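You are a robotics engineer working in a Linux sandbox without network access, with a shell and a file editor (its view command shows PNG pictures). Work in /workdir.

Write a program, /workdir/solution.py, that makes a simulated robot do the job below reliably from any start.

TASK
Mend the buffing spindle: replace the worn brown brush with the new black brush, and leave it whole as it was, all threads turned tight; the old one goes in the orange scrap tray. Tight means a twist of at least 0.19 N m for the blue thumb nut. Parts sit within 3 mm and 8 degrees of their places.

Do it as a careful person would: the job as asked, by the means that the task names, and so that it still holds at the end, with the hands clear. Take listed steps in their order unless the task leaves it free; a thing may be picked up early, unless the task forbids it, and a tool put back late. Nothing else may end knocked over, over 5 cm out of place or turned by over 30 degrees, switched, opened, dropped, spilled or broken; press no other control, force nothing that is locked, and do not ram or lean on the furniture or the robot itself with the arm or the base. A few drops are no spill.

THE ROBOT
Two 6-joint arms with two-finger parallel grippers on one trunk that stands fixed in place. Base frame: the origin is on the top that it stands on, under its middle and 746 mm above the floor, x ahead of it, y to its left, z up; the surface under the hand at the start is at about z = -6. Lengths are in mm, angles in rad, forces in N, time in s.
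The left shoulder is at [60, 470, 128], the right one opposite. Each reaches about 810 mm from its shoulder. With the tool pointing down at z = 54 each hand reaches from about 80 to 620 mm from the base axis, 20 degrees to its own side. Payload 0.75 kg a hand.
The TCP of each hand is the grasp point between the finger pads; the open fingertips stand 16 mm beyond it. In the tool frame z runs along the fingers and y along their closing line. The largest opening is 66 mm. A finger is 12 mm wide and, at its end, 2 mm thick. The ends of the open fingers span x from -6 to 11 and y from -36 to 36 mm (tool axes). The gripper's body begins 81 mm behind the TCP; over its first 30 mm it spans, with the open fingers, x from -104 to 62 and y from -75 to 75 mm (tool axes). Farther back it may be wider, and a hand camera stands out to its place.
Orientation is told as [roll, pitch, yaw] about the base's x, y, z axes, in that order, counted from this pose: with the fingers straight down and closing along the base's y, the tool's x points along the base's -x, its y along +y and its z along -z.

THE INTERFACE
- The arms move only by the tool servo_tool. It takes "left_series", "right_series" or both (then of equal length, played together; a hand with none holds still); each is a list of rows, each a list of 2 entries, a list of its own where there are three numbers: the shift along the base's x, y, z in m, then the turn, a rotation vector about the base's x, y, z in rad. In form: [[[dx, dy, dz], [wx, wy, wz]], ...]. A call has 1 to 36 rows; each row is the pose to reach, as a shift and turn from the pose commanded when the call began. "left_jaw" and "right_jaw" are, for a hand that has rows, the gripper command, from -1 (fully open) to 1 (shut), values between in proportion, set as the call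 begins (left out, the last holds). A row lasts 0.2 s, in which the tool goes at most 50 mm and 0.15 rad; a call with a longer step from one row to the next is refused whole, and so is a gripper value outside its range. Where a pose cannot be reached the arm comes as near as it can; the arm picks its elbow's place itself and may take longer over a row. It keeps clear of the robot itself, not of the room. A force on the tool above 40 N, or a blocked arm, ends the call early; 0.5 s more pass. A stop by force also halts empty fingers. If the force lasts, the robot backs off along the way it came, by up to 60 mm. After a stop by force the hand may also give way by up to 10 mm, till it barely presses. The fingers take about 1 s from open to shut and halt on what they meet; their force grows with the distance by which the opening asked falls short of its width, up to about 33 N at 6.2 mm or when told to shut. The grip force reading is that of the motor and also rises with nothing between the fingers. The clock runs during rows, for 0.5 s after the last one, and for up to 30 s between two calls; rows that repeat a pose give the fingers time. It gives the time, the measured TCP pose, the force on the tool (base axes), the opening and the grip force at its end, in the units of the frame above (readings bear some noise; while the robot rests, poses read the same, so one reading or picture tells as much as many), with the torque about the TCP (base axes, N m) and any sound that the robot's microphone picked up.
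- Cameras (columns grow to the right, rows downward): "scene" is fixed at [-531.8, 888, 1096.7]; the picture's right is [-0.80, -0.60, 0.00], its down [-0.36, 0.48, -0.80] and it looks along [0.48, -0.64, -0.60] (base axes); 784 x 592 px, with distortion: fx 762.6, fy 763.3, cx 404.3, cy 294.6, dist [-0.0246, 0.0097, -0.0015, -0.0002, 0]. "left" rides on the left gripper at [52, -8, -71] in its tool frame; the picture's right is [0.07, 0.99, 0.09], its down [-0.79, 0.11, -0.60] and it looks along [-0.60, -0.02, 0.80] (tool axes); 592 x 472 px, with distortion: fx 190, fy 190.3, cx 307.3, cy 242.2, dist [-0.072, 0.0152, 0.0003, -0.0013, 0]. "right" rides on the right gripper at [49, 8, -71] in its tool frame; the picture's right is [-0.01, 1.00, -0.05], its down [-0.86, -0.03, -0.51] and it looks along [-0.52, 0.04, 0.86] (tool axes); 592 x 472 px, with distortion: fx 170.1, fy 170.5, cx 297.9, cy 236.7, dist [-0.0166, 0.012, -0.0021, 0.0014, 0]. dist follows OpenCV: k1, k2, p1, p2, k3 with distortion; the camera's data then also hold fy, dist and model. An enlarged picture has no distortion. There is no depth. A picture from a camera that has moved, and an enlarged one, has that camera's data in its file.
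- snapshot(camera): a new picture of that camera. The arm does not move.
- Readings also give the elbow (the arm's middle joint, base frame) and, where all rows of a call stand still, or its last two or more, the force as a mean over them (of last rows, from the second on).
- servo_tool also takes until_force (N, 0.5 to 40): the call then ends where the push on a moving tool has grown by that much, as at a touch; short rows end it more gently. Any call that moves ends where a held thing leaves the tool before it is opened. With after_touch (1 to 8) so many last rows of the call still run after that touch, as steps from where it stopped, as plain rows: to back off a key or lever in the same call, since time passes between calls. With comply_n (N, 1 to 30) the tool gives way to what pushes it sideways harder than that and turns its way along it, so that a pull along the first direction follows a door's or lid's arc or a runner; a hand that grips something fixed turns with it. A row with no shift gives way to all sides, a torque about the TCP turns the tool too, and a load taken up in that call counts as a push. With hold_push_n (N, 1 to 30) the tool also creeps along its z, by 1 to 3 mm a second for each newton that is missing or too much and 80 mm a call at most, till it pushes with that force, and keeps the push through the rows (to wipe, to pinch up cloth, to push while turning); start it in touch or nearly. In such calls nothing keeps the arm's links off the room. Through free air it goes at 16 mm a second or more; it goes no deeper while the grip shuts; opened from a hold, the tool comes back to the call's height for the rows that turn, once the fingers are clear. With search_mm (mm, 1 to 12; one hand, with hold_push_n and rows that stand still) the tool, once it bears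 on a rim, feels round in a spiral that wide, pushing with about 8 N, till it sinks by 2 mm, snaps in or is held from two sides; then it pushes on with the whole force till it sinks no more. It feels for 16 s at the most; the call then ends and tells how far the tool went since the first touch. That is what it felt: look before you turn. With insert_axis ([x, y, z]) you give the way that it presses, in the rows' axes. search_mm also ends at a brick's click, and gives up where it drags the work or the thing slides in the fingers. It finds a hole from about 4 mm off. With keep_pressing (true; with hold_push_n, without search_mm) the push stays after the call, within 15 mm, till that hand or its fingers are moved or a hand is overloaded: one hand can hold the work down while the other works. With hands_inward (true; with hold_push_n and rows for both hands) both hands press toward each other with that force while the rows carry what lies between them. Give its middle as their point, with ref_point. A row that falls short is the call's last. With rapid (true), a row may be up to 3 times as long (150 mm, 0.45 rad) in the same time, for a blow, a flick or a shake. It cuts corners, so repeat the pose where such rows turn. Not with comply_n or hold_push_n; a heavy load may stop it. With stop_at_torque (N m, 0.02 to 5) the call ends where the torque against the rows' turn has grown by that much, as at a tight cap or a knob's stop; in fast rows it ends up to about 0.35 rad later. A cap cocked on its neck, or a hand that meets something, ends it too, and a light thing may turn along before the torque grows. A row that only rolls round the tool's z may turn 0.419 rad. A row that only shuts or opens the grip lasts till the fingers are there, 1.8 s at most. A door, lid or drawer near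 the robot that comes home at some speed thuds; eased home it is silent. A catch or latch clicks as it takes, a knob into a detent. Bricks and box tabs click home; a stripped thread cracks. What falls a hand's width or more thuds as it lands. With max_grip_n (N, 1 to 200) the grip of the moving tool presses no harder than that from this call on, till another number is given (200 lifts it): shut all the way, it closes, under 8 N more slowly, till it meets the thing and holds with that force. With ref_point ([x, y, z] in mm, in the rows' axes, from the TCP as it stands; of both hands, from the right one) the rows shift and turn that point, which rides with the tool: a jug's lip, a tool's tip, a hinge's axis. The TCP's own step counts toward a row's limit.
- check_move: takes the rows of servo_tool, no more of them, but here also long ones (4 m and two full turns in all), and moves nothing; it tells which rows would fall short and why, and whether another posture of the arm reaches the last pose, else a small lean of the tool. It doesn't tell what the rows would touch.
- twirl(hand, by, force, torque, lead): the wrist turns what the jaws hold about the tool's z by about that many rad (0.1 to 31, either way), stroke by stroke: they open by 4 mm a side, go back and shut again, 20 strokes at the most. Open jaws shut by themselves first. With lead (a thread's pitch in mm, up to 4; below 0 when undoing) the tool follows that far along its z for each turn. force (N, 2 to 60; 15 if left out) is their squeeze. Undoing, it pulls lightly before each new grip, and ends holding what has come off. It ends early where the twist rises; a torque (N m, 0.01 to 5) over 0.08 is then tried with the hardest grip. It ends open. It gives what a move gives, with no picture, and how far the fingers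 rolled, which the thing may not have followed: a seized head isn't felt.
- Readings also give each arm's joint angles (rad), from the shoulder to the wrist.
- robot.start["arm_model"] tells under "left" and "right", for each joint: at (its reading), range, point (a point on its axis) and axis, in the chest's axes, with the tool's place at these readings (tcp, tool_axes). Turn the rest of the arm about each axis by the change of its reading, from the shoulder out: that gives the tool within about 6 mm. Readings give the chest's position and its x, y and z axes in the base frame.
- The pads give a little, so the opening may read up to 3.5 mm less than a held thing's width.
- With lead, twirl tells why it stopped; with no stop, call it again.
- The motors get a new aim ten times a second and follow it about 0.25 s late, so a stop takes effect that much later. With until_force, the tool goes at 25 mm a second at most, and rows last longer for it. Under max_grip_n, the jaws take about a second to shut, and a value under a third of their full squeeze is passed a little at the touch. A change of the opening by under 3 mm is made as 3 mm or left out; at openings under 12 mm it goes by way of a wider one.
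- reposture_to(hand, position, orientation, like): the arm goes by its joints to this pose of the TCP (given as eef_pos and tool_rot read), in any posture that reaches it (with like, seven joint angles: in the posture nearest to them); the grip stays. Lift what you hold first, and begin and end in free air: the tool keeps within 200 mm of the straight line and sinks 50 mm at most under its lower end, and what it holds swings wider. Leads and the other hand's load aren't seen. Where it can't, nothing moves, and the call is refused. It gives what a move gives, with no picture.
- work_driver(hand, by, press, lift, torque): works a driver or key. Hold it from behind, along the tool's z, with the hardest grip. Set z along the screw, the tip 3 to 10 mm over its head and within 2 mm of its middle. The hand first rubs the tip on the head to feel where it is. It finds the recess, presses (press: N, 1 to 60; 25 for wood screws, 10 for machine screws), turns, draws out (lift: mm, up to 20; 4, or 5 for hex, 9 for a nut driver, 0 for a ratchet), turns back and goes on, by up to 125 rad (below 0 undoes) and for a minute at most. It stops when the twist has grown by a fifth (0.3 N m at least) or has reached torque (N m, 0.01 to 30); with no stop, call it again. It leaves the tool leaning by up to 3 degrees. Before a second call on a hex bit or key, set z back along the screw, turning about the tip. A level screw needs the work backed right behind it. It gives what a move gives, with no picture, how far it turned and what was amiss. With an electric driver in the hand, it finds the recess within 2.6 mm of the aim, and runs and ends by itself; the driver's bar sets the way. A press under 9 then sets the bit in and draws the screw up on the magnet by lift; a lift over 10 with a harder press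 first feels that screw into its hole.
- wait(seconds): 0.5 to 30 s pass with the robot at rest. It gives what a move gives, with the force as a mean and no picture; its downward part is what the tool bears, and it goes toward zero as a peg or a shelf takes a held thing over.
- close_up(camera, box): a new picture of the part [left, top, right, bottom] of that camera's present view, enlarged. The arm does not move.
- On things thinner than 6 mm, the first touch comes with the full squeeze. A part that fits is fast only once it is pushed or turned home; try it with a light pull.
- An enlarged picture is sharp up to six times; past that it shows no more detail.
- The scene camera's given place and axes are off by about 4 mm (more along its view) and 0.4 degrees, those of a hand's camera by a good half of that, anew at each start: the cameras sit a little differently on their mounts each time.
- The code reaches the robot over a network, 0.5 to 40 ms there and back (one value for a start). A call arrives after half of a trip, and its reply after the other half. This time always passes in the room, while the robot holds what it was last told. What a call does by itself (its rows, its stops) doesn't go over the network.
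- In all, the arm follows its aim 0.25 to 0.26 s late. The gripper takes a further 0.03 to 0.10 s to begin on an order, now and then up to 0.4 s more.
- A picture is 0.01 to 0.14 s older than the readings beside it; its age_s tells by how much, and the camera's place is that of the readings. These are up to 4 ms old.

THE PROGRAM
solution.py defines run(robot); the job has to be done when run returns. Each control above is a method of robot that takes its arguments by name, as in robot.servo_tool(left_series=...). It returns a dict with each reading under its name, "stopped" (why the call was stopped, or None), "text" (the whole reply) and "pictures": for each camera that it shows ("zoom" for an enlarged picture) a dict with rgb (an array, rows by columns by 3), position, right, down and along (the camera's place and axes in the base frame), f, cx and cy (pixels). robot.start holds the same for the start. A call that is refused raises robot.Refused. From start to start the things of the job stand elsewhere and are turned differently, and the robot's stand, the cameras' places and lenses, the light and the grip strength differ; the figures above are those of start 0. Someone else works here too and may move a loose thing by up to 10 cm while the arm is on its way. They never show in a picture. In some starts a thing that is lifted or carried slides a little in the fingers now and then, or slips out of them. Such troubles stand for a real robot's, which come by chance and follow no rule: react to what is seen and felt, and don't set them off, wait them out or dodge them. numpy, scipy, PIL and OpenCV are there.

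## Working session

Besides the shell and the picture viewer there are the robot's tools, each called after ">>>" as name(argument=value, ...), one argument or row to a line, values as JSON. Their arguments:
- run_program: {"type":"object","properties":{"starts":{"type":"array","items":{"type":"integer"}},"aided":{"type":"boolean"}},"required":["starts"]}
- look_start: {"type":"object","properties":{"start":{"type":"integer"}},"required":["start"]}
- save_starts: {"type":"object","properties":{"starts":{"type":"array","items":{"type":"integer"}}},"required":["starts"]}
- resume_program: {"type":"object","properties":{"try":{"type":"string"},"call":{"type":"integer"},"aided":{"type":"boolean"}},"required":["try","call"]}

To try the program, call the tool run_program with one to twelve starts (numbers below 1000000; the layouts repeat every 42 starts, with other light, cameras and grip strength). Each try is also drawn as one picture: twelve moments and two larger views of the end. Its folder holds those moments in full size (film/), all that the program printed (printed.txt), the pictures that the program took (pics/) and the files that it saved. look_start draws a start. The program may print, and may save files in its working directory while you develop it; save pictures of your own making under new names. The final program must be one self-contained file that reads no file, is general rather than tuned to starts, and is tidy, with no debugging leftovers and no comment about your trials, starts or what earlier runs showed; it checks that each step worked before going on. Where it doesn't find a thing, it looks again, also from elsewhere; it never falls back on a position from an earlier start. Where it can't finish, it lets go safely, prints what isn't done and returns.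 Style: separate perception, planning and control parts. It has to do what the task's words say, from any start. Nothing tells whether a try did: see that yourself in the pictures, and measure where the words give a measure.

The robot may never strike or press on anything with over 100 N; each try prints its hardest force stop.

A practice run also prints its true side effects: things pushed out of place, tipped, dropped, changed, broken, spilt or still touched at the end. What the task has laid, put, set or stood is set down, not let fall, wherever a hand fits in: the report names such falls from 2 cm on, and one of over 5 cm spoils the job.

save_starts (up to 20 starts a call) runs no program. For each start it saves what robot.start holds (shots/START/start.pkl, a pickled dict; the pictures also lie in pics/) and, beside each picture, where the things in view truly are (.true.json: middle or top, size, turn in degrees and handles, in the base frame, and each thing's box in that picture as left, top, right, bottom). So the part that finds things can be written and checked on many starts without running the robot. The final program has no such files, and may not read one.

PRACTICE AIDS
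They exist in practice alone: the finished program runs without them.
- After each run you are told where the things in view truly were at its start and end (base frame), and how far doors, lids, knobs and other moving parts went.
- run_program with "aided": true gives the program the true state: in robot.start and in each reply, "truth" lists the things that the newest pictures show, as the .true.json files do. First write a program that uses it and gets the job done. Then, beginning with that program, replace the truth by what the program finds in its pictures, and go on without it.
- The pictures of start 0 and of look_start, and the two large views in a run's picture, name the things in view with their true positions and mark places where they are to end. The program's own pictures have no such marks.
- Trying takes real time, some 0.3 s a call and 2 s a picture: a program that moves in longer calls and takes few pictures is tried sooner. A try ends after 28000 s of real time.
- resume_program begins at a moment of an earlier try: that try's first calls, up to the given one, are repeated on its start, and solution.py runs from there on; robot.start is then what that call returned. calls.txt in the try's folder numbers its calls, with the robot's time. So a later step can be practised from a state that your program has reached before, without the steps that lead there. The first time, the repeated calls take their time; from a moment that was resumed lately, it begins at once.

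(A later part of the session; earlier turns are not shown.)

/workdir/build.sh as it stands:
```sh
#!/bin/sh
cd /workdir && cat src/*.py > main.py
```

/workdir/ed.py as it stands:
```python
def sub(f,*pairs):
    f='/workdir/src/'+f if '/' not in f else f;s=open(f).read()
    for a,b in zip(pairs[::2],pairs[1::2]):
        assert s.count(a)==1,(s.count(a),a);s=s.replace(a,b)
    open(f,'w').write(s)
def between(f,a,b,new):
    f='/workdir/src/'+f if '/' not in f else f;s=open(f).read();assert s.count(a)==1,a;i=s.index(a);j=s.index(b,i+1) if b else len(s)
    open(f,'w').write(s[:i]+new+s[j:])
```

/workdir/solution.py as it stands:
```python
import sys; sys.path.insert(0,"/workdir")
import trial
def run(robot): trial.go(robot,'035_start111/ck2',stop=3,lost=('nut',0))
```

```bash
cd /workdir; cat src/g_job.py
```

```text
# ======================================================================================
# The job
# ======================================================================================

ROUGH_LEVEL = -5.0  # of the bench, until it is measured
SPINDLE_HEIGHT = 142.0
BASE_MARKS = (("red", 10, 46, 60),)
TRAY_MARKS = (("orange", 22, 0, 88),)
TRAY_FLOOR = 4.0
SURE_FIT, GOOD_FIT, FAIR_FIT = 0.92, 0.7, 0.6  # the share of a part's edges that must be found
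OVER_NUT = 3.0 * UP  # the TCP's place while it turns the nut
STROKE = 2.8  # the wrist's roll to either side
STROKE_LEAD = 1.25 * STROKE / np.pi  # how far a stroke takes the nut along its thread
RUNNING, SNUG, TIGHT = 0.04, 0.16, 0.33  # twists on the nut in N m; 0.19 is asked for
ATTEMPTS = 5


@dataclass(eq=False)
class Part:
    """A part of the spindle, with its nominal sizes and what is known of its place."""

    name: str
    sides: tuple  # its shape when upright and, where it matters, when it lies on its head
    depth: float  # of its top under the shaft's tip, when it is mounted
    height: float = 0.0
    radius: float = 0.0
    marks: tuple = ()
    size: float = 1.0  # against the nominal one, as the working hand's camera sees it
    pose: np.ndarray = None
    overturned: bool = False
    seen_by: Arm = None

    @property
    def shape(self):
        return self.sides[-1] if self.overturned else self.sides[0]

    @property
    def top(self):
        return self.pose[:3, 3]


class Job:
    """The repair, step by step. Each step looks before it acts, checks what it did and can be tried again."""

    def __init__(self, robot):
        self.arms = [Arm(robot, "left"), Arm(robot, "right")]
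        self.arm = self.arms[1]  # the one at work; the other rests
        self.nut = Part("thumb nut", (NUT, NUT_BACK), 0, 16, 17, (("blue", 13, 0, 17),))
        self.flange = Part("flange", (FLANGE, FLANGE_BACK), 17, 13, 21, (("busy", 8, 0, 21), ("bench", 0, 32, 42)))
        self.worn = Part("worn brush", (HUB,), 30, 43, 48, (("brown", 33, 8, 46),))
        self.new = Part("new brush", (HUB,), 30, 43, 48, (("tan", 46, 8, 20), ("black", 34, 26, 44)))
        self.spacer = Part("spacer", (SPACER,), 73)
        self.parts = [self.nut, self.flange, self.worn, self.new, self.spacer]
        self.size, self.tray, self.room = 1.0, None, None
        self.tip = (ROUGH_LEVEL + SPINDLE_HEIGHT) * UP  # of the shaft
        self.thread = 0.0  # how far the nut rises before it comes free
        self.tightness = 0.0  # the twist that the nut has last borne
        self.load, self.held = None, None  # the part in the hand, and its pose in the tool's frame

    def run(self):
        steps = [("finding the things", self.survey),
                 ("measuring the spindle", self.gauge_spindle),
                 ("taking off the nut", self.remove_nut),
                 ("taking off the flange", self.remove_flange),
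                 ("putting the worn brush in the tray", self.scrap),
                 ("mounting the new brush", lambda: self.mount(self.new, self.spacer)),
                 ("mounting the flange", lambda: self.mount(self.flange, self.new)),
                 ("mounting the nut", lambda: self.mount(self.nut, self.flange)),
                 ("tightening the nut", self.tighten)]
        while steps and self.persist(*steps[0]):
            steps.pop(0)
        self.persist("clearing the hand", self.withdraw)
        if steps:
            print("Not done: " + "; ".join(name for name, _ in steps))
        else:
            print(f"The spindle is mended, with the nut tightened to {self.tightness:.2f} N m.")

    def persist(self, name, step):
        for _ in range(ATTEMPTS):
            try:
                step()
                return True
            except Trouble as trouble:
                print(f"Trouble in {name}: {trouble}")
                for _ in range(3):
                    with suppress(Trouble):
                        self.recover()
                        break
        return False

    # ---- What is known ----

    @property
    def level(self):
        """The height of the bench."""
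        return self.tip[2] - SPINDLE_HEIGHT * self.size

    @property
    def safe_height(self):
        """The height at which the hand and its load pass over the spindle."""
        return self.tip[2] + max(45, self.held[2, 3] + self.load.height + 20 if self.load else 0)

    def on_spindle(self, part):
        return level_distance(part.top, self.tip) < 15

    def seated(self, part, raised=0.0):
        return (self.on_spindle(part) and tilt(part.pose) < 0.12
                and part.top[2] - (self.tip[2] - part.depth * self.size) < raised + 2.8)

    def nearest_arm(self, position):
        return min(self.arms, key=lambda arm: level_distance(position, arm.chain.shoulder))

    def lean_over_spindle(self, arm, part):
        return least_lean(arm.chain, self.tip + UP * (part.height + 32))

    def shift_spindle(self, place):
        shift = (place - self.tip) * [1, 1, 0]
        for part in self.parts:
            if self.on_spindle(part):
                part.pose, part.seen_by = shifted(part.pose, shift), None
        self.tip = self.tip + shift

    # ---- Moving the arms ----

    def use(self, arm):
        if arm is not self.arm:
            self.rest()
            self.arm = arm

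    def go(self, pose):
        self.arm.regain_aim()
        self.arm.travel(pose, self.safe_height)

    def rest(self):
        self.go(side_pose(self.arm.side, *RESTING))

    def clear_off(self):
        """Rise into free air and bring the wrist back to its middle."""
        if self.arm.tcp[2] < self.safe_height:
            self.arm.rise_to(self.safe_height + 8, step=10)
        self.arm.roll(0)
        self.arm.regain_aim()

    def recover(self):
        """After trouble, get the hand into free air and set down what it holds."""
        arm = self.arm
        for part in self.parts:
            part.seen_by = None
        if self.load and arm.width < 0.6 * self.load.shape.width:
            self.let_go_of(frame(np.r_[arm.tcp[:2], self.level + self.load.height]))
        if not self.load:
            arm.set_jaws(FULL_OPENING)
        if self.load and level_distance(arm.tcp, self.tip) < 25:
            self.draw_off()
        self.clear_off()
        if self.load:
            self.park([arm])

    def withdraw(self):
        if self.load:
            self.park([self.arm])
        self.rest()

    # ---- Looking ----

    def survey(self):
        """Calibrate the arms on pictures of the bench, and find the things in them."""
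        views = []
        for arm in self.arms:
            self.use(arm)
            arm.regain_aim()
            for station in SURVEY:
                arm.move(side_pose(arm.side, *station), 35, linger=3)
                views.append(arm.look())
        if calibrate([arm.chain for arm in self.arms], views).max() > 0.01:
            raise Trouble("the pictures don't show enough to calibrate the arms")
        places = [spot_marks(views, marks, self.level, WORK_AREA) for marks in
                  (BASE_MARKS + (("blue", SPINDLE_HEIGHT - 4, 0, 16),), self.new.marks, TRAY_MARKS)]
        if not all(places):
            raise Trouble("the spindle, the new brush or the tray isn't to be seen")
        (base,), (brush,), (self.tray,) = places
        self.tip, self.new.pose = base + SPINDLE_HEIGHT * UP, frame(brush + self.new.height * UP)
        for part in (self.nut, self.flange, self.worn, self.spacer):
            part.pose = frame(self.tip - part.depth * UP)
        self.room = free_room(views, self.level)

    def sight(self, part, guess, reach, enough=GOOD_FIT):
        """Look closely for a part near a guess. Gives the view, and the part's pose if it is there."""
        view = self.arm.look_at(guess[:3, 3], 26 + reach)
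        pose, share = self.fit(view, part, part.shape, guess, reach)
        return view, pose if share >= enough else None

    def first_sight(self, part, guess, enough=GOOD_FIT):
        """Like sight, from a rough guess and without knowing which way up the part lies."""
        view, reach = self.arm.look_at(guess[:3, 3], 42), 16
        pose, share = self.fit(view, part, part.sides[0], guess, reach)
        part.overturned = False
        if share < SURE_FIT and part.sides[1:] and level_distance(guess[:3, 3], self.tip) > 15:
            back_pose, back_share = self.fit(view, part, part.sides[1], guess, reach)
            if back_share > max(share, GOOD_FIT) + 0.06 and back_pose[2, 3] < self.level + 40:
                part.overturned, pose, share = True, back_pose, back_share
        return view, pose if share >= enough else None

    def fit(self, view, part, shape, guess, reach):
        mounted = part is not self.load and level_distance(guess[:3, 3], self.tip) < 15
        return fit_part(view, shape, part.size, frame(guess[:3, 3]) if mounted else guess, reach, mounted)

    def confirm(self, part, tolerance):
        """Check that a part is still where it was seen."""
        view, pose = self.sight(part, part.pose, 7, FAIR_FIT)
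        if pose is None or norm(ray_miss(view.camera[:3, 3], pose[:3, 3], part.top)) > tolerance:
            part.seen_by = None
            raise Trouble(f"the {part.name} isn't where it was")

    def measure(self, part, guess):
        """Hover over a guess and, if the part is there, fix its pose from two sides."""
        arm, sightings = self.arm, []
        self.go(plan_hover(arm.chain, guess[:3, 3], self.tip))
        for spin in (1.5, -1.5):
            if guess is not None:
                arm.roll(spin)
                sightings.append(self.sight(part, guess, 6) if sightings else self.first_sight(part, guess))
                guess = sightings[-1][1]
        arm.roll(0)
        if guess is None:
            return False
        pose, scale, miss = triangulate(*zip(*sightings))
        if norm(miss) > 2.5 or abs(part.size * scale / self.size - 1) > 0.09:
            return False
        arm.chain.mount = shifted(arm.chain.mount, 0.7 * miss)
        part.size *= scale
        if level_distance(pose[:3, 3], self.tip) < 25:
            self.shift_spindle(pose[:3, 3])
        part.pose, part.seen_by = pose, arm
        return True

    def overlook(self, position, bearing=0.0):
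        self.go(plan_overlook(self.arm.chain, position, bearing))
        if self.arm.width < FULL_OPENING - 3:
            self.arm.set_jaws(FULL_OPENING)

    def guesses(self, part):
        """Poses at which a part may be, the likeliest first. Later ones come from looking around."""
        was_mounted, last, views = self.on_spindle(part), part.top.copy(), []
        rise = np.clip(last[2] - self.tip[2], 0, 12) if part is self.nut else -part.depth * self.size
        if not was_mounted:
            yield part.pose
        if level_distance(last, self.tip) < 80:
            yield frame(self.tip + rise * UP)
        for bearing, reach in ((0.0, 130), (1.1, 200), (-1.1, 400)):
            self.overlook(last, bearing)
            views.append(self.arm.look())
            area = (level_distance(GRID, last) < reach) & (GRID[..., 0] > 60) & (GRID[..., 0] < 530)
            if was_mounted:
                for base in spot_marks(views, BASE_MARKS, self.level, area & (level_distance(GRID, last) < 130)):
                    self.shift_spindle(base)
                    yield frame(self.tip + rise * UP)
            for place in spot_marks(views, part.marks, self.level, area, 3) if part.marks else ():
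                self.overlook(place)
                _, pose = self.first_sight(part, frame(place + part.height * UP), FAIR_FIT)
                if pose is not None:
                    yield pose

    def locate(self, part):
        if not any(self.measure(part, guess) for guess in self.guesses(part)):
            raise Trouble(f"the {part.name} isn't to be seen")

    def locate_tray(self):
        for bearing in (0.0, 0.0, 0.9, -0.9):
            self.overlook(self.tray, bearing)
            for place in spot_marks([self.arm.look()], TRAY_MARKS, self.level, level_distance(GRID, self.tray) < 150):
                moved, self.tray = level_distance(place, self.tray), place
                if moved < 20:
                    return
        raise Trouble("the tray isn't to be seen")

    # ---- Handling parts ----

    def grasp(self, part, lean):
        """Shut the fingers on a part that has just been located."""
        chain, shape = self.arm.chain, part.shape
        spins = SPINS if self.on_spindle(part) or shape is HUB else rank_spins(chain, self.room, part.top, shape.width)
        pose = part.pose if tilt(part.pose) > 0.07 else frame(part.top)
        for grip in plan_grips(chain, pose, shape.bite * self.size, lean, spins):
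            if clears(grip, shape.width, self.tip, self.level) and reaches(chain, shifted(grip, 25 * UP)):
                return self.close_in(part, grip)
        raise Trouble(f"the {part.name} lies where it can't be gripped")

    def close_in(self, part, grip):
        """Bring the fingers along a part's axis to a grip, and shut them."""
        arm, shape = self.arm, part.shape
        arm.set_jaws(shape.width * self.size + (8 if part is self.flange else 14))  # within the flange's rim
        arm.settle(shifted(grip, part.pose[:3, 2] * (shape.bite + 7)), 1.0)
        self.confirm(part, 2.5)
        arm.move(grip, 2.5, linger=4, shiver=True)
        if norm(arm.tcp - grip[:3, 3]) > 1.5:
            arm.move(grip, 2.5, linger=7, shiver=True)
        if norm(arm.tcp - grip[:3, 3]) > 3.5:
            raise Trouble(f"the fingers didn't get round the {part.name}")
        self.squeeze(part)
        self.load, self.held = part, relative(arm.tool, part.pose)

    def squeeze(self, part):
        self.arm.set_jaws(0)
        if not -7 < self.arm.width - part.shape.width * self.size < 3:
            raise Trouble(f"the fingers missed the {part.name}")

    def take(self, part, lean=0.0):
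        """Pick a part up and lift it clear. One that is out of reach or lies badly is first put in a better place."""
        arm = self.arm
        needed = self.lean_over_spindle(arm, part) if self.on_spindle(part) else least_lean(arm.chain, part.top)
        if needed > 0.31 and self.nearest_arm(part.top) is not arm:
            self.use(self.nearest_arm(part.top))
            self.take(part)
            self.park(self.arms)
            self.use(arm)
        if part.seen_by is not arm:
            self.locate(part)
        for _ in range(4):
            if not (part.overturned or tilt(part.pose) > 0.4 or least_lean(arm.chain, part.top) < 0):
                return self.pick_up(part, lean)
            self.pick_up(part, 0.0)
            if part.overturned and tilt(self.held) < 0.12:
                self.pass_across()
            self.park([arm] if self.arm is arm else self.arms)
            self.use(arm)
            self.locate(part)
        raise Trouble(f"the {part.name} can't be set right")

    def pick_up(self, part, lean):
        if self.on_spindle(part):
            self.grasp(part, max(lean, self.lean_over_spindle(self.arm, part)))
            self.draw_off()
        else:
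            self.grasp(part, lean)
            self.arm.slide(25 * part.pose[:3, 2])

    def pass_across(self):
        """Turn the held part over: the other hand takes it by its other side."""
        part, giver = self.load, self.arm
        taker, = (arm for arm in self.arms if arm is not giver)
        self.rest()
        try:
            giver.move(side_pose(giver.side, *PASSING))
            self.check_load()
            self.arm, part.overturned = taker, False
            part.pose = giver.tool @ self.held @ frame(-part.height * self.size * UP, TOOL_DOWN)
            grip = side_pose(taker.side, *PASSING[:5], PASSING[5] + np.pi / 2)
            for gap, reach in ((70, 30), (35, 7)):
                grip = frame(part.top + part.pose[:3, 2] * (FINGERTIP - part.shape.bite * self.size),
                             swing(grip[:3, 2], -part.pose[:3, 2]) @ grip[:3, :3])
                taker.move(grip @ frame(-gap * UP), linger=4)
                _, pose = self.sight(part, part.pose, reach, FAIR_FIT)
                if pose is None:
                    raise Trouble(f"the {part.name} isn't to be seen in the other hand")
                grip, part.pose = pose @ relative(part.pose, grip), pose
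            self.close_in(part, grip)
        except Trouble:
            self.arm, part.overturned = giver, True
            raise
        finally:
            empty = giver if self.arm is taker else taker
            empty.set_jaws(FULL_OPENING)
            empty.move(empty.tool @ frame(-70 * UP), 8)
            for arm in (empty, self.arm):
                arm.move(side_pose(arm.side, *RESTING))

    def draw_off(self):
        """Lift the held part clear of the shaft. If it sticks, leave it there."""
        arm, part, start = self.arm, self.load, self.arm.tcp
        rise = self.tip[2] + 7 + part.height * self.size - apply(arm.tool, self.held[:3, 3])[2]
        if rise > 0 and not any(arm.feel(start + rise * UP, start[2] + np.array([5, rise])) < 1 for _ in range(3)):
            arm.feel(start - 9 * UP, (start[2], arm.tcp[2]))
            self.release()
            raise Trouble(f"the {part.name} doesn't come off")

    def check_load(self):
        """See how the part now sits in the fingers."""
        arm, part = self.arm, self.load
        if arm.width < 0.6 * part.shape.width:
            raise Trouble(f"the {part.name} slipped out")
        view, pose = self.sight(part, arm.tool @ self.held, 7)
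        if pose is not None:
            self.held = relative(view.tool, pose)
        return pose is not None

    def holding_at(self, top):
        return plan_release(self.arm.chain, self.held, top)

    def lower_load(self, top, free_way=(0, 0)):
        """Lower the part until it is borne. Gives how far above the expected height it then is."""
        goal = self.holding_at(top)[:3, 3]
        return self.arm.feel(goal - 9 * UP, goal[2] + np.array(free_way)) - 9

    def let_go_of(self, pose):
        self.load.pose, self.load.seen_by, self.load = pose, None, None

    def release(self):
        self.let_go_of(self.arm.tool @ self.held)
        self.back_off()

    def back_off(self):
        self.arm.set_jaws(self.arm.width + 15)
        self.arm.rise_to(self.arm.tcp[2] + 30, step=8)

    def set_down(self, place):
        """Stand the held part on a level place. Gives False, still holding it, if something is in the way."""
        top = place + UP * self.load.height * self.size
        self.go(self.holding_at(top + 42 * UP))
        self.check_load()
        if self.lower_load(top, (7, 60)) > 10:
            self.arm.slide(25 * UP)
            return False
        self.release()
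        return True

    def park(self, arms):
        """Set the held part down on the bench where these arms reach it."""
        things = [(self.tip, 65), (self.tray, 95)]
        things += [(part.top, part.radius) for part in self.parts if part is not self.load]
        if len(arms) == 1 and self.load.shape is not HUB:  # keep a place free for passing a brush across
            things.append((plan_spot(self.room, [arm.chain for arm in self.arms], 48, self.tip, things), 48))
        for _ in range(3):
            spot = plan_spot(self.room, [arm.chain for arm in arms], self.load.radius, self.tip, things)
            if self.set_down(spot + self.level * UP):
                return
            things.append((spot, 50))
        raise Trouble(f"there is no free place for the {self.load.name}")

    def slip_on(self, seat, raised):
        """Lower the held part over the shaft onto its seat, trying a little to the side if it meets the tip."""
        arm, part = self.arm, self.load
        self.go(plan_peek(arm.chain, seat.top, self.safe_height))
        self.confirm(seat, 5)
        over, home = self.tip + UP * (part.height * self.size + 8), self.tip + UP * (raised - part.depth * self.size)
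        self.go(self.holding_at(over + 10 * UP))
        for offset in [np.zeros(3)] * 2 + [turn(UP * 2.5 * step) @ [1.4, 0, 0] for step in range(5)]:
            if not self.check_load():
                raise Trouble(f"the {part.name} sits badly in the fingers")
            arm.settle(self.holding_at(over + offset), 0.7 if part is self.nut else 1.0)
            if self.lower_load(home + offset, (4, over[2] - home[2] - 11)) < (3 if part is self.nut else 5):
                return self.release()
            self.draw_off()
        seat.seen_by = None
        raise Trouble(f"the {part.name} doesn't go on the shaft")

    # ---- Turning the nut ----

    def straddle_nut(self):
        """Put the open fingers round the nut."""
        arm, goal = self.arm, facing(self.arm.chain, self.nut.top + OVER_NUT)
        arm.set_jaws(FULL_OPENING)
        arm.settle(within_reach(arm.chain, shifted(goal, 20 * UP), self.nut.top), 1.5)
        self.confirm(self.nut, 2.5)
        arm.settle(goal, 1.5)

    def centre_on_nut(self, spin):
        """Roll the open fingers round the nut, and bring the wrist's axis onto the nut's."""
        arm, nut = self.arm, self.nut
        arm.roll(spin)
        _, pose = self.sight(nut, nut.pose, 6)
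        if pose is None or abs(pose[2, 3] - nut.top[2]) > 6:
            raise Trouble("the nut isn't between the fingers")
        self.shift_spindle(pose[:3, 3])
        nut.pose = frame(pose[:3, 3])
        goal = frame(nut.top + OVER_NUT, swing(arm.tool[:3, 2], -UP) @ arm.tool[:3, :3])
        if not arm.is_at(goal, 1.0):
            arm.settle(goal, 0.9)

    def stroke(self, way, step, torque):
        """Turn the gripped nut, pressing so that the spindle stays put. Gives False if the twist rose by a torque."""
        arm, press = self.arm, (3.5 - 1.5 * way) * UP
        easy, stiff = [RUNNING], 0
        arm.nudge(-press)
        while stiff == 1 or not stiff and way * arm.spin < STROKE - 0.1:  # one stiff reading may be noise
            arm.roll(arm.spin + way * (0.03 if stiff else min(step, STROKE - way * arm.spin)))
            stiff = stiff + 1 if -way * arm.twist > np.median(easy) + torque else 0
            if not stiff:
                easy.append(-way * arm.twist)
        arm.nudge(press)
        return not stiff

    def tug(self):
        """Pull lightly on the gripped nut. Gives whether it is off its thread."""
        arm, aim = self.arm, self.arm.aim.copy()
        held = relative(arm.tool, self.nut.pose)
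        if arm.feel(arm.tcp + 7 * UP) > 1:
            arm.play([aim])
            return False
        self.load, self.held = self.nut, held
        return True

    def leave_nut(self):
        self.back_off()
        self.arm.roll(0)
        self.arm.regain_aim()

    def reach_nut(self):
        """Slide the spindle a little nearer if the tool can't stand upright on the nut."""
        arm, nut = self.arm, self.nut
        for _ in range(4):
            if not shortfall(arm.chain, nut.top + 12 * UP, 0.55):
                return
            shift = -outward(arm.chain, nut.top) * shortfall(arm.chain, nut.top + 12 * UP, 0.68)
            self.grasp(nut, 0.0)
            self.load = None
            corners = [0 * UP, 16 * UP, shift + 26 * UP, shift]  # the soft arm takes weight off the base
            path = np.vstack([np.linspace(*leg, 12) for leg in zip(corners, corners[1:])])
            arm.play([arm.aim + arm.change_for(point) for point in path])
            self.shift_spindle(apply(arm.tool, self.held[:3, 3]))
            self.back_off()
            self.locate(nut)
        raise Trouble("the spindle stands out of reach")

    def undo_nut(self):
        """Unscrew the nut until it stops rising and a light pull lifts it, and take it off."""
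        arm, nut, rises = self.arm, self.nut, []
        self.straddle_nut()
        for _ in range(16):
            self.centre_on_nut(-STROKE)
            self.squeeze(nut)
            self.thread = nut.top[2] - self.tip[2]
            if len(rises) > 1 and self.thread < np.mean(rises[-2:]) + STROKE_LEAD and self.tug():
                break
            rises.append(self.thread)
            if not self.stroke(1, 0.7, 0.12 if self.thread > 2.5 else 0.6):  # a free nut may jam on the tip
                arm.roll(arm.spin - 0.3)
                if self.tug():
                    break
            arm.set_jaws(FULL_OPENING)
        else:
            raise Trouble("the nut doesn't come off")
        self.draw_off()
        self.clear_off()

    def run_down_nut(self):
        """Screw the nut down until it meets the flange."""
        arm, nut = self.arm, self.nut
        if nut.seen_by is not arm:
            self.mount(nut, self.flange)
        self.reach_nut()
        self.straddle_nut()
        for _ in range(14):
            self.centre_on_nut(STROKE)
            self.squeeze(nut)
            if not self.stroke(-1, 0.3 if self.seated(nut) else 0.7, 0.1):
                if not self.seated(nut):  # it has jammed
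                    arm.roll(arm.spin + 0.3)
                break
            arm.set_jaws(FULL_OPENING)
        self.leave_nut()
        self.locate(nut)
        if not self.seated(nut):
            raise Trouble("the nut doesn't run down its thread")

    def wring_nut(self):
        """Turn the nut on in small steps. Gives the twist that it bore."""
        arm, nut = self.arm, self.nut
        if nut.seen_by is not arm:
            self.locate(nut)
        self.straddle_nut()
        self.centre_on_nut(1.0)
        idle = []
        for spin in (0.9, 0.8, 0.7):
            arm.roll(spin)
            idle.append(arm.twist)
        self.squeeze(nut)
        arm.nudge(-5 * UP)
        twists = [0.0]
        while arm.spin > -1.2 and np.mean(twists[-2:]) < TIGHT and np.sum(np.array(twists) > 0.2) < 9:
            arm.roll(arm.spin - 0.04)
            twists.append(arm.twist - np.mean(idle))
        arm.nudge(5 * UP)
        self.leave_nut()
        return np.mean(np.sort(twists)[-2:])

    # ---- The steps ----

    def gauge_spindle(self):
        """The nut tells the size of all parts and the height of the bench."""
        self.use(self.nearest_arm(self.tip))
        self.locate(self.nut)
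        self.size, self.tip = self.nut.size, self.nut.top.copy()
        for part in self.parts:
            part.size = self.size

    def remove_nut(self):
        if self.nut.seen_by is not self.arm:
            self.locate(self.nut)
        if self.on_spindle(self.nut):
            self.reach_nut()
            self.undo_nut()
        else:
            self.take(self.nut)
        self.park([self.arm])

    def remove_flange(self):
        self.use(self.nearest_arm(self.tip))
        self.locate(self.flange)
        if self.on_spindle(self.flange):  # the nut may have sat short of tight
            slack = self.tip[2] - self.flange.top[2] - self.flange.depth * self.size
            self.tip, self.thread = self.tip - slack * UP, self.thread + slack
        self.take(self.flange)
        self.park([self.arm])

    def scrap(self):
        self.use(self.nearest_arm(self.tray))
        self.locate_tray()
        self.take(self.worn)
        if not self.set_down(self.tray + TRAY_FLOOR * UP):
            raise Trouble("the worn brush doesn't reach the tray's floor")
        self.locate(self.worn)
        self.locate_tray()
        if level_distance(self.worn.top, self.tray) > 40 or tilt(self.worn.pose) > 0.15:
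            raise Trouble("the worn brush doesn't lie in the tray")

    def mount(self, part, seat):
        raised = self.thread * (part is self.nut)
        arm = self.nearest_arm(part.top)
        self.use(arm if part is self.new and self.lean_over_spindle(arm, part) < 0.31 else self.nearest_arm(self.tip))
        if self.on_spindle(part):
            self.locate(part)
        if self.seated(part, raised):
            return
        if not self.on_spindle(part):
            if seat.seen_by is not self.arm:
                self.locate(seat)
            self.tip = seat.top + UP * seat.depth * self.size
        self.take(part, self.lean_over_spindle(self.arm, part))
        self.slip_on(seat, raised)
        self.locate(part)
        if not self.seated(part, raised):
            raise Trouble(f"the {part.name} isn't down on its seat")

    def tighten(self):
        if self.tightness < SNUG:
            self.run_down_nut()
        self.tightness = self.wring_nut()
        if self.tightness < TIGHT - 0.06:
            raise Trouble("the nut isn't tight yet")


def run(robot):
    Job(robot).run()
```

```bash
cd /workdir; cat src/e_planning.py src/f_control.py
```

```text
# ======================================================================================
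# Planning
# ======================================================================================

# Poses of the left hand (x, y, z, heading, lean, spin) that show the bench and the leaflet from many sides.
SURVEY = [(310, 130, 270, 0.1, 0.0, 0.0), (200, 40, 260, 0.0, 0.0, 0.1), (290, 60, 230, -0.2, 0.5, 0.0),
          (290, 40, 270, -0.2, 0.7, 1.4), (300, 110, 280, -0.4, 0.7, -1.5), (190, 150, 220, -0.4, 0.5, -0.7),
          (190, 210, 310, -0.4, 0.0, 0.0), (200, 320, 220, -0.7, 0.3, 0.0), (300, 250, 300, -0.7, 0.7, 1.5),
          (310, 280, 230, -0.8, 0.6, -1.0), (320, 310, 280, -0.6, -0.1, 0.0)]
RESTING = (240, 370, 290, -0.5, 0.0, 0.0)
PASSING = (270, 5, 320, -np.pi / 2, np.pi / 2, 0.1)  # the hands face each other
LEANS = np.arange(0, 0.61, 0.05)
SPINS = sorted(np.linspace(-2.4, 2.4, 13), key=abs)
BENT_ELBOW = 0.65  # a straighter arm holds its height badly
SHOULDER_ROOM = 180.0  # the gripper's body can't come nearer to the shoulder


def side_pose(side, x, y, z, heading, lean, spin):
    """A pose given for the left hand, mirrored if it is for the right."""
    rotation = Rotation.from_euler("ZYZ", [side * heading, -lean, side * spin]).as_matrix()
    return frame([x, side * y, z], rotation @ TOOL_DOWN)


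def outward(chain, position):
    """The level direction from the shoulder to a position."""
    away = (position - chain.shoulder) * [1, 1, 0]
    return away / norm(away)


def facing(chain, position, lean=0.0, spin=0.0):
    """The tool down with its camera towards the shoulder, then leant outwards and rolled anticlockwise."""
    x, y, _ = outward(chain, position)
    return side_pose(1, *position, np.arctan2(y, x), lean, spin)


def reaches(chain, pose, elbow=BENT_ELBOW):
    """Whether the arm brings the TCP and the tool's axis to those of a pose."""
    unrolled = facing(chain, pose[:3, 3])[:3, :3]
    pose = frame(pose[:3, 3], swing(-UP, pose[:3, 2]) @ unrolled)
    angles = chain.inverse(pose, chain.rest * (1 - ROLL))
    room = (angles - chain.offsets)[:, None] - chain.limits
    return (norm(chain.forward(angles) - pose) < 0.1 and angles[2] > elbow
            and level_distance(apply(pose, -100 * UP), chain.shoulder) > SHOULDER_ROOM
            and room[:, 0].min() > 0.05 and room[:, 1].max() < -0.05)


def leans(chain, position):
    """The leans to try at a position: outwards if it is far from the shoulder, else inwards."""
    return LEANS if level_distance(position, chain.shoulder) > SHOULDER_ROOM + 40 else -LEANS


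def least_lean(chain, position):
    """How far the tool has to lean outwards to reach a position."""
    choices = leans(chain, position)
    return next((lean for lean in choices if reaches(chain, facing(chain, position, lean))), choices[-1])


def shortfall(chain, position, elbow):
    """How much nearer a position has to be for the upright tool to reach it."""
    inward = -outward(chain, position)
    return next((way for way in range(0, 200, 2) if reaches(chain, facing(chain, position + way * inward), elbow)), 0)


def within_reach(chain, pose, pivot):
    """A pose, leant outwards about a point as far as is needed to reach it."""
    axis = np.cross(outward(chain, pivot), UP)
    poses = [frame(pivot, turn(axis * lean)) @ shifted(pose, -pivot) for lean in leans(chain, pivot)]
    return next((pose for pose in poses if reaches(chain, pose)), poses[-1])


def clears(pose, width, tip, level):
    """Whether the gripper's body stays off the spindle's shaft, and its body and fingertips off the bench."""
    x, y, z = apply(np.linalg.inv(pose), tip)
    body = apply(pose, list(product((-115, 95), (-85, 85), (-70,))))
    fingertips = apply(pose, list(product((-5, 5), (-width / 2, width / 2), (FINGERTIP - 3,))))
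    return (z > -60 or not (-130 < x < 95 and abs(y) < 100)) and np.r_[body, fingertips][:, 2].min() > level


def plan_grips(chain, part_pose, bite, lean, spins):
    """Tool poses that grip a part from above, with the fingertips so deep. The first ones have the lean asked for."""
    top, choices = part_pose[:3, 3], leans(chain, part_pose[:3, 3])
    for angle, spin in product(np.r_[choices[choices >= lean], choices[choices < lean], -choices[1:]], spins):
        rotation = part_pose[:3, :3] @ turn(UP * spin) @ facing(chain, top, angle)[:3, :3]
        fingertips = top - part_pose[:3, 2] * (bite - 6 * abs(np.sin(angle)))
        yield frame(fingertips, rotation) @ frame([-0.5 * bite * np.sin(angle), 0, -FINGERTIP])


def rank_spins(chain, room, top, width):
    """Rolls of the hand over a part on the bench: the least first, of those that leave the fingers room."""
    def cost(spin):
        fingers = top + np.outer([-1, 1], facing(chain, top, 0.0, spin)[:3, 1]) * (width / 2 + 9)
        cells = np.clip(np.rint((fingers - GRID[0, 0])[:, :2] / CELL).astype(int), 0, np.array(room.shape) - 1)
        return abs(spin) - min(room[tuple(cells.T)].min(), 18)

    return sorted(SPINS, key=cost)


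def plan_release(chain, held, top):
    """The tool pose that stands a held part upright with its top at a position."""
    rotation = facing(chain, top)[:3, :3]
    rotation = swing(rotation @ held[:3, 2], UP) @ rotation
    return frame(top - rotation @ held[:3, 3], rotation)


def plan_peek(chain, position, height):
    """A pose from which the camera sees a position past what the hand holds."""
    rotation = facing(chain, position, 0.0, -1.3)[:3, :3]
    tcp = np.r_[position[:2], height] - rotation @ [25, 125, 0]
    return within_reach(chain, frame(tcp, rotation), tcp)


def plan_overlook(chain, position, bearing=0.0):
    """A high pose from which the camera sees a place on the bench between the open fingers."""
    rotation = facing(chain, position, 0.0, bearing)[:3, :3]
    tcp = np.r_[position[:2], 260] + 85 * rotation[:, 0]
    tcp[0] = np.clip(tcp[0], 170, 380)
    return within_reach(chain, frame(tcp, rotation), tcp)


def plan_hover(chain, top, tip):
    """A pose over a part from which the hand can roll freely and see it closely."""
    gap = level_distance(top, tip)
    height = max(top[2] + 48, tip[2] + 30 if gap < 115 else tip[2] - 55 if gap < 160 else -np.inf)
    return within_reach(chain, facing(chain, np.r_[top[:2], height]), top)


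def plan_spot(room, chains, radius, tip, things):
    """A free place on the bench that the arms reach, clear of the spindle and of things (position, radius)."""
    clearance = np.min([room] + [level_distance(GRID, place) - extent for place, extent in things], 0) - radius
    from_spindle = level_distance(GRID, tip)
    score = np.minimum(clearance, 45) + 3 * np.minimum(clearance - 12, 0) - 0.02 * from_spindle
    score += 0.7 * np.minimum(from_spindle - 165, 0) + 0.7 * np.minimum(norm(GRID, axis=2) - 185, 0)
    for chain in chains:
        reach = level_distance(GRID, chain.shoulder)
        score += 0.5 * np.minimum(560 - reach, 0) + 3 * np.minimum(610 - reach, 0) + np.minimum(reach - 270, 0)
    score[~WORK_AREA | (GRID[..., 0] > 390)] = -np.inf
    return GRID[np.unravel_index(score.argmax(), score.shape)]


# ======================================================================================
# Control
# ======================================================================================


class Trouble(Exception):
    """A step didn't work."""


class Arm:
    """Moves one arm in calibrated coordinates and keeps track of what it has been told."""

    FRICTION = np.array([0.0, 0.010, 0.0, 0.0, 0.0, 0.0])  # the shoulder trails its aim by this much
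    SHIVER = 0.06 * np.array([1, 0, -1, 0])  # small rolls of the wrist free the other joints
    TOUCH = (10.0, 7.0, 4.0)  # N beyond the friction that mean a touch: on the move, after one stall, after more

    def __init__(self, robot, hand):
        self.robot, self.hand, self.chain = robot, hand, Chain(robot.start, hand)
        self.side = np.sign(self.chain.shoulder[1])
        self.lens = View(robot.start["pictures"][hand], self.chain, self.chain.rest)
        self.read(robot.start)
        self.forget_aim()

    def call(self, name, **arguments):
        try:
            return getattr(self.robot, name)(**arguments)
        except self.robot.Refused as refusal:
            raise Trouble(f"{name} was refused: {refusal}") from None

    def read(self, reply):
        get = lambda name: np.array(reply[f"{self.hand}_{name}"])
        pose = frame(get("eef_pos"), Rotation.from_euler("xyz", get("tool_rot")).as_matrix() @ TOOL_DOWN)
        self.reading = self.chain.inverse(pose, get("joint angles")[JOINTS])
        self.width, self.lift_force, self.twist = float(get("width")), get("wrist_force")[2], get("moment")[2]

    @property
    def angles(self):
        return self.reading + self.chain.offsets

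    @property
    def tool(self):
        return self.chain.forward(self.angles)

    @property
    def tcp(self):
        return self.tool[:3, 3]

    @property
    def spin(self):
        return self.side * self.aim[5]

    def forget_aim(self):
        self.aim, self.trail, self.aim_known = self.reading.copy(), np.zeros(6), False

    def regain_aim(self):
        """At first and after a stop, the robot's aim is known only roughly. This sets it anew, in free air."""
        if not self.aim_known:
            pose = self.chain.forward(self.aim)
            orientation = Rotation.from_matrix(pose[:3, :3] @ TOOL_DOWN).as_euler("xyz")
            with suppress(Trouble):
                self.read(self.call("reposture_to", hand=self.hand, position=pose[:3, 3].tolist(),
                                    orientation=orientation.tolist(), like=np.insert(self.aim, 2, 0).tolist()))
                self.aim_known = True

    def play(self, aims, **options):
        """Send joint aims as rows."""
        for first in range(0, len(aims), 36):
            batch, origin = aims[first:first + 36], self.chain.forward(self.aim)
            rows = [[((pose - origin)[:3, 3] / 1000).tolist(), turn_vector(pose[:3, :3] @ origin[:3, :3].T).tolist()]
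                    for pose in map(self.chain.forward, batch)]
            reply = self.call("servo_tool", **{f"{self.hand}_series": rows}, **options)
            self.read(reply)
            self.aim = np.array(batch[-1])
            if reply["stopped"] or "commanded pose" in reply["text"] or "out of reach" in reply["text"]:
                self.forget_aim()
            if reply["stopped"]:
                raise Trouble(reply["stopped"])

    def line(self, goal, step):
        """Joint angles along the straight way to a pose."""
        start = self.tool
        shift, rotation = (goal - start)[:3, 3], turn_vector(goal[:3, :3] @ start[:3, :3].T)
        path, count = [self.angles], int(max(norm(shift) / step, norm(rotation) / 0.08)) + 1
        for share in np.arange(1, count + 1) / count:
            pose = frame(start[:3, 3] + share * shift, turn(share * rotation) @ start[:3, :3])
            path.append(self.chain.inverse(pose, path[-1]))
        return path[1:]

    def move(self, goal, step=25.0, linger=2, shiver=False):
        """Go straight to a pose, with the aims leading by what the joints now trail."""
        path = self.line(goal, step)
        offset, last, aims = self.aim - self.trail - self.angles, self.angles, []
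        for row, angles in enumerate(path + path[-1:] * linger, -len(path) - linger):
            self.trail = np.clip(self.trail + (angles - last) * self.FRICTION / 0.003, -self.FRICTION, self.FRICTION)
            aims.append(angles + self.trail + offset + shiver * ROLL * self.SHIVER[row % 4])
            last = angles
        self.play(aims)
        self.trail = np.clip(self.aim - offset - self.angles, -self.FRICTION, self.FRICTION)

    def rise_to(self, height, over=None, step=25.0):
        """Go to a height over the present pose or another, leaning if the reach needs it."""
        pose = self.tool if over is None else over
        high = shifted(pose, UP * (height - pose[2, 3]))
        self.move(within_reach(self.chain, high, high[:3, 3]), step, linger=0)

    def travel(self, goal, height):
        """Go to a pose, by way of a safe height if it is far."""
        if level_distance(goal[:3, 3], self.tcp) > 25:
            for pose in (self.tool, goal):
                if pose[2, 3] < height - 4:
                    self.rise_to(height, pose)
        self.move(goal)

    def is_at(self, goal, tolerance):
        miss = self.tool - goal
        return norm(miss[:3, 3] * [1, 1, 0.3]) < tolerance and norm(miss[:3, 2]) < 0.012 * tolerance

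    def settle(self, goal, tolerance):
        """Go to a pose in free air and correct until the readings agree with it."""
        for _ in range(6):
            self.move(goal, 12, linger=7, shiver=True)
            if self.is_at(goal, tolerance):
                return

    def slide(self, shift, step=2.5):
        """Move slowly from where the tool is."""
        self.move(shifted(self.tool, shift), step, linger=4, shiver=True)

    def change_for(self, shift):
        """The change of the joint angles that shifts the tool."""
        return self.chain.inverse(shifted(self.tool, shift), self.angles) - self.angles

    def nudge(self, shift):
        """Shift the aim alone, to press or to ease off."""
        self.play([self.aim + self.change_for(shift)])

    def feel(self, goal, free_way=(0, 0)):
        """Creep to a position straight above or below, faster between two heights, or until something resists.

        Gives how far short of the position the tool stayed.
        """
        way = np.sign(goal[2] - self.tcp[2])
        stalls, friction = 0, 4.0
        for _ in range(60):
            miss, height = goal - self.tcp, self.tcp[2]
            if way * miss[2] < 0.5:
                break
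            free = not stalls and free_way[0] < height < free_way[1]
            asked = np.clip(free * abs(free_way[int(way > 0)] - height), 2.5, 7)
            if stalls:
                self.play(self.aim + self.change_for(way * asked * UP) + np.outer(self.SHIVER, ROLL))
            else:
                self.slide(np.r_[np.clip(0.6 * miss[:2], -1, 1), way * asked])
            stalls = 0 if way * (self.tcp[2] - height) > 0.4 * asked else stalls + 1 + (asked > 5)
            resistance, short = -way * self.lift_force, way * (goal[2] - self.tcp[2])
            if resistance > friction + self.TOUCH[min(stalls, 2)]:
                self.nudge(-way * (resistance - friction) / 3 * UP)
                return short
            if not stalls:
                friction = np.clip(resistance, 2.5, 6)
        return way * (goal[2] - self.tcp[2])

    def roll(self, spin):
        """Turn the last joint alone, to so far anticlockwise from its middle."""
        change = self.side * spin - self.aim[5]
        self.play(self.aim + np.outer(np.linspace(0, change, int(abs(change) / 0.4) + 2)[1:], ROLL))

    def set_jaws(self, width):
        self.play([self.aim] * 2, **{f"{self.hand}_jaw": float(np.clip(1 - 2 * width / FULL_OPENING, -1, 1))})

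    def look(self):
        return View(self.call("snapshot", camera=self.hand)["pictures"][self.hand], self.chain, self.reading)

    def look_at(self, point, radius):
        """An enlarged picture of what lies within a radius of a point."""
        self.lens.angles = self.reading
        size = np.array(self.lens.rgb.shape[1::-1])
        pixels = self.lens.project(point + radius * np.vstack([np.eye(3), -np.eye(3)]) @ self.lens.camera[:3, :3].T)
        extent = size * np.clip(np.max(np.ptp(pixels, axis=0) / size), 1 / 6, 0.99)
        corner = np.clip((pixels.min(0) + pixels.max(0) - extent) / 2, 0, size - 1 - extent)
        reply = self.call("close_up", camera=self.hand, box=np.r_[corner, corner + extent].astype(int).tolist())
        return View(reply["pictures"]["zoom"], self.chain, self.reading)
```

```bash
cd /workdir; python3 - <<'E'
from ed import *
sub('g_job.py', """        things = [(self.tip, 65), (self.tray, 95)]
""", """        overhang = 200 * max(self.held[0, 2], 0)  # of the gripper's body, if the tool has to lean inwards
        things = [(self.tip, 65 + overhang), (self.tray, 95)]
""")
E
./build.sh; cp main.py solution.py; awk 'length>120' main.py; python3 -c "import solution"; python3 -m pyflakes solution.py 2>&1 | head
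```

```text
python3.13: No module named pyflakes
```

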